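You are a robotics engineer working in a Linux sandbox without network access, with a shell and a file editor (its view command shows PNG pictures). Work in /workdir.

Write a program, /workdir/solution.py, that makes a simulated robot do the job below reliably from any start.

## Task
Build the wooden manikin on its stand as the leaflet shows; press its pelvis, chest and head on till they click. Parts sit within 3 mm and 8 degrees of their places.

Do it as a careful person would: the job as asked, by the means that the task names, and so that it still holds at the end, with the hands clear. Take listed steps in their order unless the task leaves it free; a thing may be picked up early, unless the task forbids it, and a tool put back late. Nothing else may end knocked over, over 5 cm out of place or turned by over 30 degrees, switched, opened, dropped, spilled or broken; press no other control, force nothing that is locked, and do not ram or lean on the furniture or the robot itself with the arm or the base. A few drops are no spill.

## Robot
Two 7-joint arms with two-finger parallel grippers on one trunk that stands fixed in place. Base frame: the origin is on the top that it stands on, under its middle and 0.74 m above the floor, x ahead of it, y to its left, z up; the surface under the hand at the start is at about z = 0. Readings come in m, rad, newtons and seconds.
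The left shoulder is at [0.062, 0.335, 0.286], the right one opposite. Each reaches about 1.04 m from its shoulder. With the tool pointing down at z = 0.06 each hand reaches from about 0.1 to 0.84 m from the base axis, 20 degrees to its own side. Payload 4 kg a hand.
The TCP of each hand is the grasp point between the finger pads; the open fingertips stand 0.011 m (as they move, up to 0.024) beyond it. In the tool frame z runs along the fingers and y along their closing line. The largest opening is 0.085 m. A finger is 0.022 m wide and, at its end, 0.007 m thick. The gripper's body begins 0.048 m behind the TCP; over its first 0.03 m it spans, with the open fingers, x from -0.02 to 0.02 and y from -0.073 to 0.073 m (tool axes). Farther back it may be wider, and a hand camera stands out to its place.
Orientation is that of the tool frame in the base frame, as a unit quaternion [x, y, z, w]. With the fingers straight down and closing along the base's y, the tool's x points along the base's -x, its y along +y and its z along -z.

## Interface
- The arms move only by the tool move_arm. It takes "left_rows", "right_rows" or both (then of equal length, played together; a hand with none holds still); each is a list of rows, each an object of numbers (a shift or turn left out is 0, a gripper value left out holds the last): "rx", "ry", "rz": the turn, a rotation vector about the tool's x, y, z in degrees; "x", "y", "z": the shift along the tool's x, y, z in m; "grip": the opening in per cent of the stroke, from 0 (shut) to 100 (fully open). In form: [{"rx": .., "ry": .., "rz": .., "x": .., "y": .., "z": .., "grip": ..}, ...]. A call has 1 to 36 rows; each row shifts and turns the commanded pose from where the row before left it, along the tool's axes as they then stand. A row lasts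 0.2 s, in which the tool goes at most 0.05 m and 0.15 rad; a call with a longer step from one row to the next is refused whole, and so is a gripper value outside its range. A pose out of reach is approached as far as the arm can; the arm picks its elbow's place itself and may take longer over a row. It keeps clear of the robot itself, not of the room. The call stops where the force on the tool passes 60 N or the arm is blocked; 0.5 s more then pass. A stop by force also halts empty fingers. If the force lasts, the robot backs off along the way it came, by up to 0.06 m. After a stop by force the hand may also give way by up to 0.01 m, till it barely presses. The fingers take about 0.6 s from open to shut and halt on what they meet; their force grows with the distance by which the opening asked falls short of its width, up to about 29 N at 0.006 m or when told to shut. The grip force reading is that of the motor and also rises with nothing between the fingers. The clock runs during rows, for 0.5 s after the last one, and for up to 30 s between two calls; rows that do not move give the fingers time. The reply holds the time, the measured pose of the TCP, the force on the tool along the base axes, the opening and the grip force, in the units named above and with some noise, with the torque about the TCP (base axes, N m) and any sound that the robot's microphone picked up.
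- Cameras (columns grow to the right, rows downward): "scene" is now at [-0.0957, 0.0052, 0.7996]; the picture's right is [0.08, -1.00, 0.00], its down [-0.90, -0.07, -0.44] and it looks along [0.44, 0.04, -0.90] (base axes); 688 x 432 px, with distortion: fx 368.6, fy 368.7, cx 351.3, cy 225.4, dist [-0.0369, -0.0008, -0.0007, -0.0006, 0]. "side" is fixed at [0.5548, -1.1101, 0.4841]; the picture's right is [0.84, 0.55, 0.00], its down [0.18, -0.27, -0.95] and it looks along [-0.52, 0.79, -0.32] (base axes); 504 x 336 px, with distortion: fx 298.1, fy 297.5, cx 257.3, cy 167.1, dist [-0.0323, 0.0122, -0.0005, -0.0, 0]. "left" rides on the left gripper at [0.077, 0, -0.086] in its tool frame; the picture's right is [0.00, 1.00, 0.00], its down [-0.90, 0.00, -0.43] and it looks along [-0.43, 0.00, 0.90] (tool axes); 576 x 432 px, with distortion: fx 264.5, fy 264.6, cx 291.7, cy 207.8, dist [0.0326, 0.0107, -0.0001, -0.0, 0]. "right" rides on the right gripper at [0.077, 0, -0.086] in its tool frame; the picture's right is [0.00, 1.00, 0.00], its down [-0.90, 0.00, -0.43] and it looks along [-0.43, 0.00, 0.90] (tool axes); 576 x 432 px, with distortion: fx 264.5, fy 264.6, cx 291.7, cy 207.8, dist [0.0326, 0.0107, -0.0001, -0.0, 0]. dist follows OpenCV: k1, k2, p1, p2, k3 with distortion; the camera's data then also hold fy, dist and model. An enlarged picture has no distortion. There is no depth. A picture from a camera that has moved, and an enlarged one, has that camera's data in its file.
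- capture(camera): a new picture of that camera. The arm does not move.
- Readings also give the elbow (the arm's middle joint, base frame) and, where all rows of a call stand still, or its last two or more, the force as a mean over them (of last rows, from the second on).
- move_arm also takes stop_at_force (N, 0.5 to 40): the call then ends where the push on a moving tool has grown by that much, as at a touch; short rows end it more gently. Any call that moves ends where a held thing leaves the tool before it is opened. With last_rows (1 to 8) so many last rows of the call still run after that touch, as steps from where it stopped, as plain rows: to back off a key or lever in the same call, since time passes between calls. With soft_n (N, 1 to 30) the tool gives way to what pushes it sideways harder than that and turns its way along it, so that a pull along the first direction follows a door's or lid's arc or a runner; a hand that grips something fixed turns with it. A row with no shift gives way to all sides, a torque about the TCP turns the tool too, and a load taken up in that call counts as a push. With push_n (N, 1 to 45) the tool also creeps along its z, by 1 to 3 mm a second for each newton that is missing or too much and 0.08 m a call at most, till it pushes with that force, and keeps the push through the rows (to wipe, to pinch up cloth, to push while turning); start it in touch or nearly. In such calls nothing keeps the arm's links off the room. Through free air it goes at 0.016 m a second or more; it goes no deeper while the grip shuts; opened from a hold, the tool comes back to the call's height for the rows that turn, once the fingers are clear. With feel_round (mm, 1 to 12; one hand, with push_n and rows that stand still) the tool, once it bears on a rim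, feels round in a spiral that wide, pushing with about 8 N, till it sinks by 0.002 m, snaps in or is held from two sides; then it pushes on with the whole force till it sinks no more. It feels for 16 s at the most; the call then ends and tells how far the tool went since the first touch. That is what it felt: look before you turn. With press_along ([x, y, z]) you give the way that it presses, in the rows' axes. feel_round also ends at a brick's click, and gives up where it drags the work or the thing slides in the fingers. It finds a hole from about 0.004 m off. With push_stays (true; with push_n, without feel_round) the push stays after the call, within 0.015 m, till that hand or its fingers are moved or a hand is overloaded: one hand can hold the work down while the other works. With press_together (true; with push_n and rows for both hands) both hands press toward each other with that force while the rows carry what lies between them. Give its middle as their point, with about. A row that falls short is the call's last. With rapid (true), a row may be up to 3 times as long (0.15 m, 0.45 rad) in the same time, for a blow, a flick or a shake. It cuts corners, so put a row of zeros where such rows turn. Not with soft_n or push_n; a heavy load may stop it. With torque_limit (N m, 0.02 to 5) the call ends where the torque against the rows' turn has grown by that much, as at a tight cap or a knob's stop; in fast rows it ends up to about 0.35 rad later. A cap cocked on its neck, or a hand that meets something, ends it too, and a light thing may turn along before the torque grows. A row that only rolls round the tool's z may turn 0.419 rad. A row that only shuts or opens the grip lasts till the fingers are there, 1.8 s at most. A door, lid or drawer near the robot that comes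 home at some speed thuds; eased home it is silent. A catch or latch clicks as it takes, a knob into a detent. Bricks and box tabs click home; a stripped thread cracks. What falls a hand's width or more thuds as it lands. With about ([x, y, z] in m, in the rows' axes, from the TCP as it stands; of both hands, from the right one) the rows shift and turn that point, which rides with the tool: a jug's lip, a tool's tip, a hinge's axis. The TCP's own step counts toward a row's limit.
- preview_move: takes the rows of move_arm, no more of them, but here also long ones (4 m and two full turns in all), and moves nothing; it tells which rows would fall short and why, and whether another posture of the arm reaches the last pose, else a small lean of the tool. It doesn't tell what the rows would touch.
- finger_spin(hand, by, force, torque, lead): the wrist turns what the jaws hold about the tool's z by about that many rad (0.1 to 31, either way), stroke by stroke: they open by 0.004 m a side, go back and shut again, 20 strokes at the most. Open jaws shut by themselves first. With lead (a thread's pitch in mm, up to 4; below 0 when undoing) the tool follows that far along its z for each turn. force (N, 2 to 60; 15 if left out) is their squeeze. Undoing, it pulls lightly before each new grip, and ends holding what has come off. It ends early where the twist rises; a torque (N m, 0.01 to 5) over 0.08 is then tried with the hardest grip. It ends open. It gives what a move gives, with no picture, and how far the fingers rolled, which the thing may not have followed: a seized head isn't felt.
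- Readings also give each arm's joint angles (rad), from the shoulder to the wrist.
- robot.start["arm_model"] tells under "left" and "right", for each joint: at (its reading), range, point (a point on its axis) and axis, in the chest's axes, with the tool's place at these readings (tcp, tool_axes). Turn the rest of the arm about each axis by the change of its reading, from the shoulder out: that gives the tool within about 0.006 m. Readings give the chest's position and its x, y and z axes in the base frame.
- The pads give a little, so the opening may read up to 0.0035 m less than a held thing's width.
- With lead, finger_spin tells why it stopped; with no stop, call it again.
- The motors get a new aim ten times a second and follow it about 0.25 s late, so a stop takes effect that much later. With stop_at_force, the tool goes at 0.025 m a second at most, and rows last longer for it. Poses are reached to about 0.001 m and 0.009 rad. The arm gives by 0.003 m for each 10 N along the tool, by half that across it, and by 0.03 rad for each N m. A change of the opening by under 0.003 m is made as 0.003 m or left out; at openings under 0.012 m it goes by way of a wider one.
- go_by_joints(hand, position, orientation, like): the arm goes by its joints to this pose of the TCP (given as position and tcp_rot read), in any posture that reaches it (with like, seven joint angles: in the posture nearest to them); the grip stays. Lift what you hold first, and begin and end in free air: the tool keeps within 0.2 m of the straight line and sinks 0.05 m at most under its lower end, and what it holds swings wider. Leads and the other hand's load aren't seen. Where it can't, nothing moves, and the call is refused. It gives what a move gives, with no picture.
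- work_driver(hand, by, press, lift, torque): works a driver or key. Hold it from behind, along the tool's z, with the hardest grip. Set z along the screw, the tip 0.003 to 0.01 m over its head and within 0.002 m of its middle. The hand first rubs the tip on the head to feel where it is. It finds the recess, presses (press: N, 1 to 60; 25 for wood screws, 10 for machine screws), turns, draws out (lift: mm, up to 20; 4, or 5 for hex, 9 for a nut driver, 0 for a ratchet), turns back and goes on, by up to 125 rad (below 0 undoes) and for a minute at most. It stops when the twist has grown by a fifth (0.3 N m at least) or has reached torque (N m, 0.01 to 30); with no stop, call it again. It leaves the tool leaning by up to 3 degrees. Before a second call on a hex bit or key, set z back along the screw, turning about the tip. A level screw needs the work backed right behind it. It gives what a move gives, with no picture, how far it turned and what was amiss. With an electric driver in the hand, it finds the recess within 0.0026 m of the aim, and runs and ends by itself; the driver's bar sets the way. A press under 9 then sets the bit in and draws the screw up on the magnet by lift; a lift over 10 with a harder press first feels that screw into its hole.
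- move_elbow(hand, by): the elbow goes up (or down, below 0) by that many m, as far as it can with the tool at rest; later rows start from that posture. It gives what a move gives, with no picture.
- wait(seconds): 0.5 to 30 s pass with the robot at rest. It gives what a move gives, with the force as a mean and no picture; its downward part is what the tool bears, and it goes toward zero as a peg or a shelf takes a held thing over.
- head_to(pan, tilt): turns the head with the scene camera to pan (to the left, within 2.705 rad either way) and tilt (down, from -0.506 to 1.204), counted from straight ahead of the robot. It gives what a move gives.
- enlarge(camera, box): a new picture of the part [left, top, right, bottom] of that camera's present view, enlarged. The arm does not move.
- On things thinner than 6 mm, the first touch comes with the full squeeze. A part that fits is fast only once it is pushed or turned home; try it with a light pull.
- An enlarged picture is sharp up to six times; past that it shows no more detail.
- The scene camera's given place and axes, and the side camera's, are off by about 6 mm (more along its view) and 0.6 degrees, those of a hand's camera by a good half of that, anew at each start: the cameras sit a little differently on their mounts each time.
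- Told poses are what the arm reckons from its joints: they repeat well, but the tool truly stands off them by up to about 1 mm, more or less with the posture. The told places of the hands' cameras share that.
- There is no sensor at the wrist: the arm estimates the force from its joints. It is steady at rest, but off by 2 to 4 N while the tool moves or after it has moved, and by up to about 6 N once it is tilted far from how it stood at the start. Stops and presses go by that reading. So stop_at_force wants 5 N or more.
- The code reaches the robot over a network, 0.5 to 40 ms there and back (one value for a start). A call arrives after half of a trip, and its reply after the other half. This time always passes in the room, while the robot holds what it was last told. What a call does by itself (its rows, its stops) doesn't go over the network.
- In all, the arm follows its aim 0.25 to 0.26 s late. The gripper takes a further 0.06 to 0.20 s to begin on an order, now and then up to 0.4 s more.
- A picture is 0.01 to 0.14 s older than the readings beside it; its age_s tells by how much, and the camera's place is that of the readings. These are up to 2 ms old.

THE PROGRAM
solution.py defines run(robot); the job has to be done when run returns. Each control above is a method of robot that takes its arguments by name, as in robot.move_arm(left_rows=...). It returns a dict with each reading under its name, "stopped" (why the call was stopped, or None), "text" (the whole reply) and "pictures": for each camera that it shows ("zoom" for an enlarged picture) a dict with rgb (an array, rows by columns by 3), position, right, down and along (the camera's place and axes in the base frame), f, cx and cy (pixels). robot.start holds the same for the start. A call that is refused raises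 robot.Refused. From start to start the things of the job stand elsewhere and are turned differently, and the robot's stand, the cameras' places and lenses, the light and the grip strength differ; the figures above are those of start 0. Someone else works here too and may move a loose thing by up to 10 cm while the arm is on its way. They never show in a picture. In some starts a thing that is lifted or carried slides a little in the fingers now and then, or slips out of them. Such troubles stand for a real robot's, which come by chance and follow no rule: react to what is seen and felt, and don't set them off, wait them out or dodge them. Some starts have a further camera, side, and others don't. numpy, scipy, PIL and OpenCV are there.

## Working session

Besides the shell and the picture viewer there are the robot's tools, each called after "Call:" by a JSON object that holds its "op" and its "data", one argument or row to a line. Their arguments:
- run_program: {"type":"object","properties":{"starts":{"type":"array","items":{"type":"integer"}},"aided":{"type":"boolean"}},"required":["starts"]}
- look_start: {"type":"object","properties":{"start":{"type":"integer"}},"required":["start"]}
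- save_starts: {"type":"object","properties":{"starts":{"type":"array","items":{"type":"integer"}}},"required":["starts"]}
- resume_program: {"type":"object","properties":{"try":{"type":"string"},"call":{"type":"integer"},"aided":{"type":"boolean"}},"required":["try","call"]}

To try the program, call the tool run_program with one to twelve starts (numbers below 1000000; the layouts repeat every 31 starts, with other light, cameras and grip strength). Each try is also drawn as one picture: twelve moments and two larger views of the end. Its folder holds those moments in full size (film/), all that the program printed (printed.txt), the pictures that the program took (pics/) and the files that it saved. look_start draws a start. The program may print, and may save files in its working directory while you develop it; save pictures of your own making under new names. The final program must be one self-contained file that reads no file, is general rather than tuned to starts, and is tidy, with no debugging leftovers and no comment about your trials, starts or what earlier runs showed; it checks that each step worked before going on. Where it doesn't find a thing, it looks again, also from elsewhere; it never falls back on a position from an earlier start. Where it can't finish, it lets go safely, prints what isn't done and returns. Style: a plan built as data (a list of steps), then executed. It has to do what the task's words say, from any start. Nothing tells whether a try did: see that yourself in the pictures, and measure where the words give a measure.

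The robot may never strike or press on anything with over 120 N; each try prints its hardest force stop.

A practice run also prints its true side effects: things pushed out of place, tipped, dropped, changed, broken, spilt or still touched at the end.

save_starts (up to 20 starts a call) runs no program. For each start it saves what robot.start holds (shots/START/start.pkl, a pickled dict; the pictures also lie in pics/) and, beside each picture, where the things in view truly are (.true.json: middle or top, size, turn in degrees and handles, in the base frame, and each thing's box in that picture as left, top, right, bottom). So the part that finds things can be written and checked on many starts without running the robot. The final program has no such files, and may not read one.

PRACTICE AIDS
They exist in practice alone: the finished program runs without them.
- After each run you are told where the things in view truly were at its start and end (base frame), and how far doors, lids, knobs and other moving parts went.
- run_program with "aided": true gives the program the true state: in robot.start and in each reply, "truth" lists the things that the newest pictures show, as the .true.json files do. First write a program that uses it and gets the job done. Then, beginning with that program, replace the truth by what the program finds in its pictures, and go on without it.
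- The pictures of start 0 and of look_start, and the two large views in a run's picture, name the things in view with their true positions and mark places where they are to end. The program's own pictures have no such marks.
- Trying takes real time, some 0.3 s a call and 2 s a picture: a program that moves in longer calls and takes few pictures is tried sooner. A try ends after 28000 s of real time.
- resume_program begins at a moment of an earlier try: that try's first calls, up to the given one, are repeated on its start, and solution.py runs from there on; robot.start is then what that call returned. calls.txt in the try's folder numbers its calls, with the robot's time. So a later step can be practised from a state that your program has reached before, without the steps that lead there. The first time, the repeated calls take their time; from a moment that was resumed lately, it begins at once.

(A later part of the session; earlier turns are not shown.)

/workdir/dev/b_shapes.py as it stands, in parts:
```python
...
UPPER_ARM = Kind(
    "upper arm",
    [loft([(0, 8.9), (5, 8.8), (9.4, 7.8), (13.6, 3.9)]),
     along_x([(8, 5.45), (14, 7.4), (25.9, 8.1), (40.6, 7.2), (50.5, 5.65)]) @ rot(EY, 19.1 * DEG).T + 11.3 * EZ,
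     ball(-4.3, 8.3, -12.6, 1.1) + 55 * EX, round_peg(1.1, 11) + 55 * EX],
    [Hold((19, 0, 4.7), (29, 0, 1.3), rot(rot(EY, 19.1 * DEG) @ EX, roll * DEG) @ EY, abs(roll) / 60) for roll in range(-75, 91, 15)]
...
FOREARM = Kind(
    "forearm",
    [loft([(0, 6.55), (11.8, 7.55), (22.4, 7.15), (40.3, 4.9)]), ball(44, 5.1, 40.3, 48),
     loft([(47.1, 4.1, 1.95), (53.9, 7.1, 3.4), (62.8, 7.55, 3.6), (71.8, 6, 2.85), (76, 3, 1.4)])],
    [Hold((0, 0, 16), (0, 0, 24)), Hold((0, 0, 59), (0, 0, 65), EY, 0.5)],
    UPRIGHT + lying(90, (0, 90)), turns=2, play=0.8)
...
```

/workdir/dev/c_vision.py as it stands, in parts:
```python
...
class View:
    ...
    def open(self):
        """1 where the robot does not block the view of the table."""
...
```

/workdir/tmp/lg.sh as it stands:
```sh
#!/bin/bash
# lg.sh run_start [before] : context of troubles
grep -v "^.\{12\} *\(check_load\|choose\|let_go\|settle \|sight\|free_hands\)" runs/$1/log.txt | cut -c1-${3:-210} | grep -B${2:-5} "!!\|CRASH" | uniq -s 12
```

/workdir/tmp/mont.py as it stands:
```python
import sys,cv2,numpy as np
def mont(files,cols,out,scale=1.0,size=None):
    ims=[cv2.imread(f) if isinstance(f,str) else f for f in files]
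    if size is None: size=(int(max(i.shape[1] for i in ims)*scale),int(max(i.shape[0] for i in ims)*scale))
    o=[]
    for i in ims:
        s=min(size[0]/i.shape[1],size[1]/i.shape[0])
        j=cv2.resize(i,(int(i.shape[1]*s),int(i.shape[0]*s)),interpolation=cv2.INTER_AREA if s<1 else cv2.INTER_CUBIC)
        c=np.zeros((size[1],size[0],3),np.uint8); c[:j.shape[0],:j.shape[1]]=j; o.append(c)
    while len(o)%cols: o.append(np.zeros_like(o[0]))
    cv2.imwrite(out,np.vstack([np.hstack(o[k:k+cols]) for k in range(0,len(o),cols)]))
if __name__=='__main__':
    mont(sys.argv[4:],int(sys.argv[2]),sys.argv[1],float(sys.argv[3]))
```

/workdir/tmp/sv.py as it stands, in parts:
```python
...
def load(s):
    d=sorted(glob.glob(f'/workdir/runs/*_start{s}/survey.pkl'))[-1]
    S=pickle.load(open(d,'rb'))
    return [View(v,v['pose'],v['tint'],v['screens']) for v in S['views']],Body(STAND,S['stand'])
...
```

View /workdir/runs/014_start1/film.png

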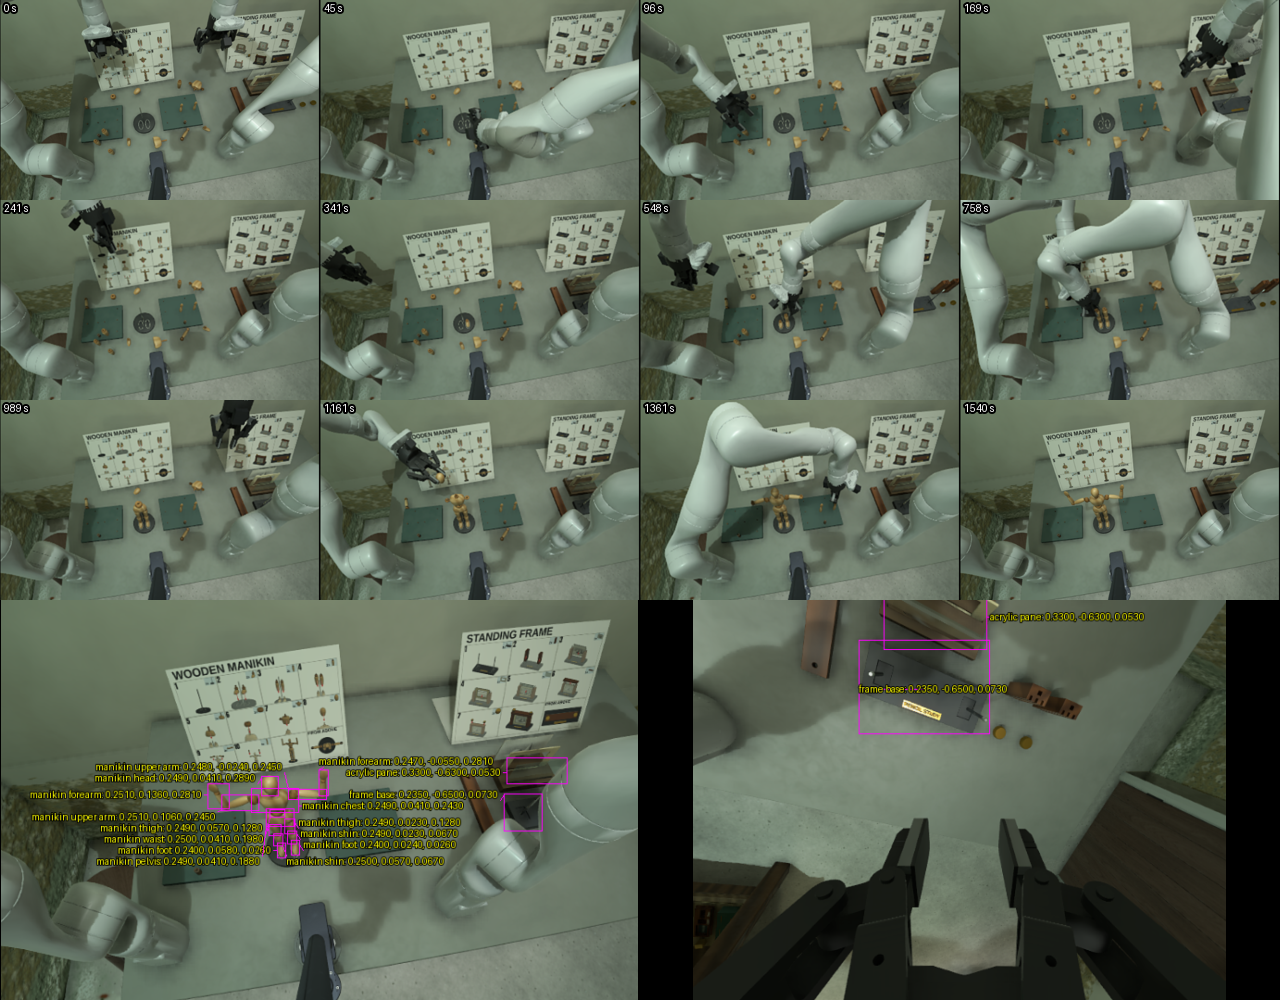

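```bash
cd /workdir; python - <<'E'
import json
t=json.load(open('shots/0/pics/000_scene.true.json'))
print({k:(v if k!='things' else len(v)) for k,v in t.items()})
for x in t['things']:
    if 'arm' in x['name'] or 'stand' in x['name']: print(x)
import sys; sys.path.insert(0,'dev')
from b_shapes import *
print(UPPER_ARM.middle,FOREARM.middle)
E
tmp/lg.sh 014_start2 7 | head -70
```

```text
{'time_s': 0.0, 'things': 16}
{'name': 'manikin upper arm', 'centre': [0.43, 0.202, 0.008], 'size': [0.072, 0.018, 0.027], 'yaw': -179.0, 'tilt': 12, 'foot_top_z': [-0.013, 0.028], 'box': [289, 158, 299, 184]}
{'name': 'manikin forearm', 'centre': [0.27, -0.145, 0.052], 'size': [0.015, 0.015, 0.076], 'yaw': -93.0, 'tilt': 0, 'foot_top_z': [0.014, 0.09], 'box': [429, 221, 441, 238]}
{'name': 'manikin upper arm', 'centre': [0.233, -0.308, 0.008], 'size': [0.072, 0.018, 0.027], 'yaw': 137.0, 'tilt': 12, 'foot_top_z': [-0.013, 0.028], 'box': [492, 246, 515, 269]}
{'name': 'manikin forearm', 'centre': [0.267, -0.215, 0.052], 'size': [0.015, 0.015, 0.076], 'yaw': -93.0, 'tilt': 0, 'foot_top_z': [0.014, 0.09], 'box': [459, 225, 474, 242]}
[0.02718198 0.         0.00065761] [0.    0.    0.038]
  107 c105    fit4 set_down foot d[-0.5  0.1  0.1] r[-0.4 -0.3  1. ] 146/149,143/145 
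  108 c105   pick G(left foot@[367.96 199.12  16.38] w5.9 gap10.9 cost2.2 z[-0.1   0.38 -0.92] rise12)
  113 c115    fit5 pick foot d[-0.5  0.3  0.2] r[-0.  -0.   0.1] 137/139,140/141 
  114 c117      > move_arm left {'stop_at_force': 8} None [] pos [377.4 198.4  49.3] F [-1.   0.9 -0.3]
  116 c121     fit6 check_load foot d[ 0.3  0.  -0.1] r[-0.  -1.5  0.2] 99/106 
  116 c121   seat left put on the left foot 
  116 c121    bring left 
  116 c121     !! Trouble the foot cannot be brought to its place as it is held
--
  118 c125        fit8 check_load foot d[-0.  -0.   0.2] r[-0.  -0.1 -0.1] 99/105 
  120 c128        > move_arm left {'stop_at_force': 5} None [] pos [423.9 254.5  49.1] F [-1.   1.6  3.4]
  121 c133      fit9 set_down foot d[-0.3 -0.   0. ] r[0.2 0.  1. ] 139/141,134/135 
  121 c133   survey 
  151 c165  put put on the left foot
  152 c165   pick G(left foot@[420.71 263.36  14.18] w5.9 gap10.9 cost2.1 z[ 0.27  0.34 -0.9 ] rise12)
  158 c172    fit10 pick foot d[-0.5  0.   0.7] r[0.  0.1 0.3] 135/137,0/141 
  158 c172    !! Trouble the foot does not lie as it seemed to
--
  238 c281    thread right put on the right foot
  240 c284      fit20 measure foot d[-0.1  0.4  0.2] r[0.6 0.2 0.4] 61/61,65/68 | stand d[-0.1  0.4  0.3] r[0.  0.1 0.1] 66/66,69/69 doubt 0.244
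  243 c287      fit21 measure foot d[-0.4  0.2  0. ] r[ 2.1 -0.2  0.4] 61/61,87/87,66/68 | stand d[-0.2  0.5  0.3] r[0.1 0.  0.2] 67/67,68/80,69/69 doubt 0.102
  247 c297     settled in 3 miss [ 0.02  0.13 -0.1 ] rot [ 0.07 -0.19  0.02] exact [200.57  23.97  60.4 ]
  247 c298       > move_arm right {'stop_at_force': 6} None [] pos [199.9  24.8  51.9] F [-3.4 -0.7  3.7]
  248 c300     fit22 measure foot d[-0.1  0.2  0.2] r[-0.5 -0.1 -0.1] 81/85,69/74 | stand d[0.1 0.2 0. ] r[ 0.  -0.   0.1] 74/86,56/56 doubt 0.126
  248 c301     height_left 0.2 exact [200.59  24.57  51.7 ]
  249 c304     !! Trouble the right hand did not get through: None
--
  497 c508      > move_arm right {'stop_at_force': 8} None [] pos [347.   20.5  27.6] F [-0.8 -2.   2. ]
  499 c512     fit49 check_load waist d[ 0.6  0.1 -0.1] r[ 0.5 -0.1 -0.2] 66/80 
  499 c512   set_down right 
  499 c512    bring right 
  501 c515      fit50 check_load waist d[ 0.5 -0.  -0.5] r[-0.4  0.7  0.2] 66/79 
  503 c518      > move_arm right {'stop_at_force': 5} stopped in row 3 (right hand): the force on the tool changed by as much as was asked; the commanded pose now lies on the row's line, as far along as the too
  504 c523    fit51 set_down waist d[-1.9 -2.5 -4.8] r[-14.4   8.3  -1.9] 72/120,95/121 
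  504 c523    !! Trouble the waist did not stay as it was set down
--
  539 c561  put put on the right foot
  557 c561   pick G(left waist@[319.72 -30.8    8.23] w30.4 gap44.4 cost0.6 z[-0.02  0.01 -1.  ] rise8)
  566 c568    fit53 pick waist d[-0.6  0.4  1.3] r[-0.  -0.  -2.1] 120/120,119/120 
  567 c570      > move_arm left {'stop_at_force': 8} None [] pos [317.4 -29.7  25.8] F [-0.1  0.1  0. ]
  569 c574     fit54 check_load waist d[-0.1 -0.  -0.4] r[-0.1  0.3  0.3] 61/70 
  569 c574   set_down left 
  569 c574    bring left 
  569 c574     !! Trouble the waist cannot be brought to its place as it is held
  569 c574  recover
  569 c574    put_aside left
  569 c575      fit55 check_load waist d[ 0.  -0.  -0.1] r[ 0.  -0.1  0.2] 61/70 
  575 c575     !! Trouble there is no place to set the waist down
  575 c575  recover
  575 c575    put_aside left
  577 c576      fit56 check_load waist d[-0.  0.  0.] r[ 0.1 -0.2  0.2] 62/70 
  583 c576     !! Trouble there is no place to set the waist down
  583 c576  recover
  583 c576    put_aside left
  585 c577      fit57 check_load waist d[-0.  0.  0.] r[ 0.  -0.2  0.2] 61/70 
  590 c577     !! Trouble there is no place to set the waist down
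  590 c577  recover
  590 c577    put_aside left
  592 c578      fit58 check_load waist d[-0.  0.  0.] r[ 0.  -0.   0.2] 63/71 
  598 c578     !! Trouble there is no place to set the waist down
  598 c578   put_aside left
  600 c579     fit59 check_load waist d[ 0. -0. -0.] r[-0.   0.   0.2] 62/71 
  605 c579    !! Trouble there is no place to set the waist down
  605 c579   put_aside left
  607 c580     fit60 check_load waist d[ 0. -0. -0.] r[ 0.1 -0.1  0.1] 63/71 
  613 c580    !! Trouble there is no place to set the waist down
```

```bash
cd /workdir; tmp/lg.sh 014_start3 8 260| head -80
```

```text
   96 c130    fit6 measure foot d[-0.   0.1 -0.1] r[ 0.   0.  -0.4] 111/143,135/155 | stand d[ 0.  -0.1 -0.1] r[-0.1 -0.1  0. ] 108/112,77/79 doubt 0.110
   97 c132  put put on the right foot
   97 c132   pick G(left foot@[428.61 646.53  15.27] w5.9 gap10.9 cost2.4 z[-0.25 -0.24 -0.94] rise12)
  103 c142    fit7 pick foot d[-0.  -0.3  0.5] r[0.1 0.5 0.5] 132/135,136/140 
  104 c144      > move_arm left {'stop_at_force': 8} None [] pos [440.  644.4  46.3] F [ 0.3 -1.2 -1.3]
  106 c148     fit8 check_load foot d[ 0.   0.1 -0.5] r[ 0.1 -1.   0.6] 88/90 
  106 c148   seat left put on the right foot 
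  106 c148    bring left 
  106 c148     !! Trouble the foot cannot be brought to its place as it is held
--
  252 c372     fit40 measure thigh d[-0.1  0.  -0.1] r[0.1 0.  0.2] 52/57,31/31 | shin d[ 0.   0.2 -0.1] r[-0.2  0.   0. ] 53/54,72/74 doubt 0.230
  252 c373     height_left 0.6 exact [257.3  511.22 136.55]
  253 c377    fit41 measure thigh d[-0.   0.2  0.1] r[-0.1 -0.1 -0.1] 98/104,137/140 | shin d[-0.1  0.  -0.3] r[-0.2  0.1 -0. ] 64/64,72/73 doubt 0.211
  258 c382  put put on the right thigh
  258 c382   pick G(left thigh@[227.48 298.11  49.21] w23.5 gap32.5 cost1.1 z[-0.8   0.03 -0.6 ] rise15)
  261 c390    fit42 pick thigh d[-0.8 -0.1  0.3] r[ 0.2 -0.  -1.4] 147/166,97/127 
  262 c392      > move_arm left {'stop_at_force': 8} None [] pos [239.6 298.   57.6] F [ 0. -3. -1.]
  263 c395      > move_arm left {} stopped in row 4 (left hand): the held thing left the tool; the commanded pose is now the measured one [] pos [239.8 297.6 107.1] F [ 0.1 -3.  -1.1]
  263 c395    !! Trouble the left hand did not get through: stopped in row 4 (left hand): the held thing left the tool; the commanded pose is now the measured one
--
  594 c892     fit109 measure forearm d[-0.4  0.3  0. ] r[-0.4 -0.3 -0.4] 37/69,23/23 | upper arm d[ 0.3  0.1 -1.5] r[2.6 0.  0.5] 82/83,86/86 doubt 0.175
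  594 c893     height_left 3.8 exact [253.11 443.92 284.82]
  604 c894        TEXT {'stopped': None, 't': 1337.0, 'heard': 'thud'} ['t: 1337.0', 'heard: thud']
  604 c894       > move_arm left {'push_n': 8, 'feel_round': 2, 'press_along': [0.34424984460659974, 0.0051524654087296284, 0.9388639393376141]} None ['heard: thud'] pos [251.5 445.  210. ] F [ 0.7 -3.2  1.4]
  605 c896     fit110 measure forearm d[ 0.  -0.7 -0.9] r[ 1.  -0.  -0.3] 7/97,0/42 | upper arm d[0. 0. 0.] r[0. 0. 0.] 0/0,0/0 doubt 2.051
  605 c897     height_left -75.0 exact [252.73 444.06 209.82]
  606 c898       > move_arm left {} None ['heard: thud'] pos [251.6 445.  210.1] F [ 0.6 -3.1  1.4]
  607 c901    fit111 measure forearm d[ 0.   0.1 -0.1] r[-0.1  0.1 -0. ] 1/112,0/95 | upper arm d[-0.8 -0.1 -0.1] r[-0.1 -0.  -0.4] 1/71,0/75 doubt 1.379
  607 c901    !! Trouble the forearm did not stay on its peg
--
  617 c914    fit117 inspect thigh d[ 0.   0.2 -0.5] r[-0.   0.1  0.1] 36/37,32/34 
  617 c914    fit118 inspect pelvis d[-0.6  0.5  0. ] r[ 0.1 -0.4 -0.7] 52/56,48/51 
  617 c914    fit119 inspect waist d[-0.1  0.3 -0.1] r[-0.2  0.1  0.4] 25/25,27/27 
  617 c914    fit120 inspect chest d[-0.5  0.6 -0.5] r[-0.3  0.2 -0.4] 90/97,76/77 
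  617 c914    fit121 inspect head d[-0.2  0.7 -0.1] r[ 0.4 -0.3  0.6] 83/95,108/108 
  617 c914    fit122 inspect upper arm d[0. 0. 0.] r[ 0.  0. -0.] 0/108,0/65 
  617 c914    fit123 inspect upper arm d[-0.2  0.3 -0.6] r[-0.3 -0.2 -0.3] 54/61,47/49 
  617 c914    fit124 inspect forearm d[0. 0. 0.] r[0. 0. 0.] 0/123,0/234 
  617 c914    !! Trouble not in place: upper arm, forearm
--
  625 c925    fit130 inspect thigh d[ 0.8 -0.1  0.1] r[ 0.1  0.2 -0.2] 77/81,27/29 
  625 c925    fit131 inspect pelvis d[ 0.4  0.  -0.3] r[ 0.  -0.1  0.1] 63/70,58/58 
  625 c925    fit132 inspect waist d[ 0.3  0.2 -0.3] r[-0.2  0.   0.1] 23/23,22/32 
  626 c925    fit133 inspect chest d[ 0.2 -0.1 -0.6] r[-0.2 -0.   0.2] 172/179,87/105 
  626 c925    fit134 inspect head d[ 0.4  0.1 -0.2] r[ 0.  -0.3 -0.3] 105/111,114/116 
  626 c925    fit135 inspect upper arm d[ 0.   0.1 -0.5] r[-0.1  0.2  0.3] 145/193,29/31 
  626 c925   survey 
  649 c953  put put on the left upper arm
  672 c953    !! Trouble no hand can take the upper arm
--
  751 c1038   fit154 measure upper arm d[-0.2  0.2 -1.3] r[ 4.   0.7 -0.2] 95/125,173/175 | chest d[ 0.1 -0.1 -0.2] r[ 0.  -0.1 -0.1] 142/155,102/102 doubt 0.133
  753 c1042 put put on the left forearm
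  753 c1042  pick G(right forearm@[310.9  288.61  20.69] w14.8 gap28.8 cost2.7 z[-0.38  0.06 -0.92] rise15)
  759 c1051   fit155 pick forearm d[-0.6  0.5 -0.3] r[18.8 -3.1 -1.3] 128/205,118/185 
  759 c1053     > move_arm right {'stop_at_force': 8} None [] pos [294.5 291.1  41.1] F [-0.5 -0.2  0.5]
  761 c1057    fit156 check_load forearm d[ 0.7 -0.  -1.2] r[ 5.5  1.7 -1.4] 68/133 
  762 c1057  seat right put on the left forearm 
  762 c1057   bring right 
  762 c1057    !! Trouble the forearm cannot be brought to its place as it is held
  762 c1057 recover
  762 c1057   put_aside right
  762 c1058     fit157 check_load forearm d[-0.1 -0.2  0.7] r[ 3.7 -0.5 -1.4] 71/132 
  767 c1058    !! Trouble there is no place to set the forearm down
  767 c1058 recover
  767 c1058   put_aside right
  769 c1059     fit158 check_load forearm d[-0.2 -0.1  0.5] r[ 2.7 -0.3 -1.1] 71/129 
  773 c1059    !! Trouble there is no place to set the forearm down
  773 c1059 recover
  773 c1059   put_aside right
  775 c1060     fit159 check_load forearm d[-0.2 -0.   0.4] r[ 2.6 -0.3 -1.1] 77/132 
  780 c1060    !! Trouble there is no place to set the forearm down
  780 c1060 recover
  780 c1060   put_aside right
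  782 c1061     fit160 check_load forearm d[ 0.  -0.  -0.2] r[ 3.1  0.2 -1.4] 78/132 
  787 c1061    !! Trouble there is no place to set the forearm down
  787 c1061  put_aside right
  789 c1062    fit161 check_load forearm d[ 0.2 -0.1 -0.4] r[ 4.4  0.2 -1.9] 73/130 
  794 c1062   !! Trouble there is no place to set the forearm down
  794 c1062  put_aside right
  795 c1063    fit162 check_load forearm d[ 0.   0.  -0.2] r[ 5.5  0.2 -2.1] 89/133 
```

```bash
cd /workdir; python tmp/mont.py tmp/m.png 1 1 runs/014_start3/fits/{155,108}.jpg; python tmp/mont.py tmp/m2.png 3 1 runs/014_start3/fits/156.jpg runs/014_start4/fits/{100,101}.jpg; python - <<'E'
import cv2,numpy as np
a,b=cv2.imread('tmp/m.png'),cv2.imread('tmp/m2.png')
w=max(a.shape[1],b.shape[1]); f=lambda i:np.pad(i,((0,0),(0,w-i.shape[1]),(0,0)))
cv2.imwrite('tmp/m.png',np.vstack([f(a),f(b)]))
E
grep -A12 "pick G.*forearm" runs/014_start3/log.txt | cut -c1-200 | head -3; grep "fit10[5-9] \|fit8[0-9] measure upper\|fit9[0-9] measure upper" runs/014_start3/log.txt | cut -c1-220
```

```text
  572 c851   pick G(left forearm@[271.54 226.04  51.55] w14.7 gap19.7 cost0.6 z[-0.25  0.24 -0.94] rise15)
  575 c859    fit104 pick forearm d[ 0.1 -0.3  0.5] r[ 0.1  0.2 -1. ] 161/167,172/185 
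  576 c861      > move_arm left {'stop_at_force': 8} None [] pos [273.7 224.5  54.2] F [ 1.  -1.1  0.4]
  524 c770      fit93 measure upper arm d[-0.5  0.1  0.2] r[-0.3  0.2  0. ] 62/155,112/117 | chest d[0.5 0.  0.5] r[0.1 0.4 0.1] 145/199,99/103 doubt 0.109
  530 c785     fit94 measure upper arm d[ 0.2  0.1 -0.1] r[-0.1 -0.   0.1] 125/127,81/143 | chest d[ 0.1 -0.1 -0.2] r[ 0.   0.  -0.1] 79/83,144/181 doubt 0.098
  532 c790    fit95 measure upper arm d[-0.   0.3 -1.5] r[ 3.9 -0.5 -0.2] 190/192,102/179 | chest d[ 0.1 -0.1 -0.1] r[-0.1  0.  -0. ] 114/124,150/197 doubt 0.088
  548 c817      fit99 measure upper arm d[-0.3 -0.3  0. ] r[ 0.7 -0.2  0.2] 0/3,69/69 | chest d[-0.1  0.1 -0.4] r[-0.3 -0.3  0. ] 123/144,8/8 doubt 0.883
  578 c865     fit105 check_load forearm d[-0.6 -0.   0.4] r[-0.5  1.  -0.6] 104/137 
  580 c867      fit106 check_load forearm d[-0.2  0.1  0.1] r[0.3 0.  0.7] 116/138 
  584 c874      fit107 measure forearm d[ 1.1 -1.1  0.8] r[1.4 1.2 1.2] 63/86,48/79 | upper arm d[ 0.4 -0.7  0.1] r[-0.4  0.3  0.3] 140/166,97/98 doubt 0.489
  588 c877      fit108 measure forearm d[ 0.5 -0.9  0.7] r[1.  0.8 0.8] 63/83,43/43,43/74 | upper arm d[-0.  -0.5 -0. ] r[-0.1  0.3 -0.1] 141/166,129/130,97/98 doubt 0.137
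  594 c892     fit109 measure forearm d[-0.4  0.3  0. ] r[-0.4 -0.3 -0.4] 37/69,23/23 | upper arm d[ 0.3  0.1 -1.5] r[2.6 0.  0.5] 82/83,86/86 doubt 0.175
```

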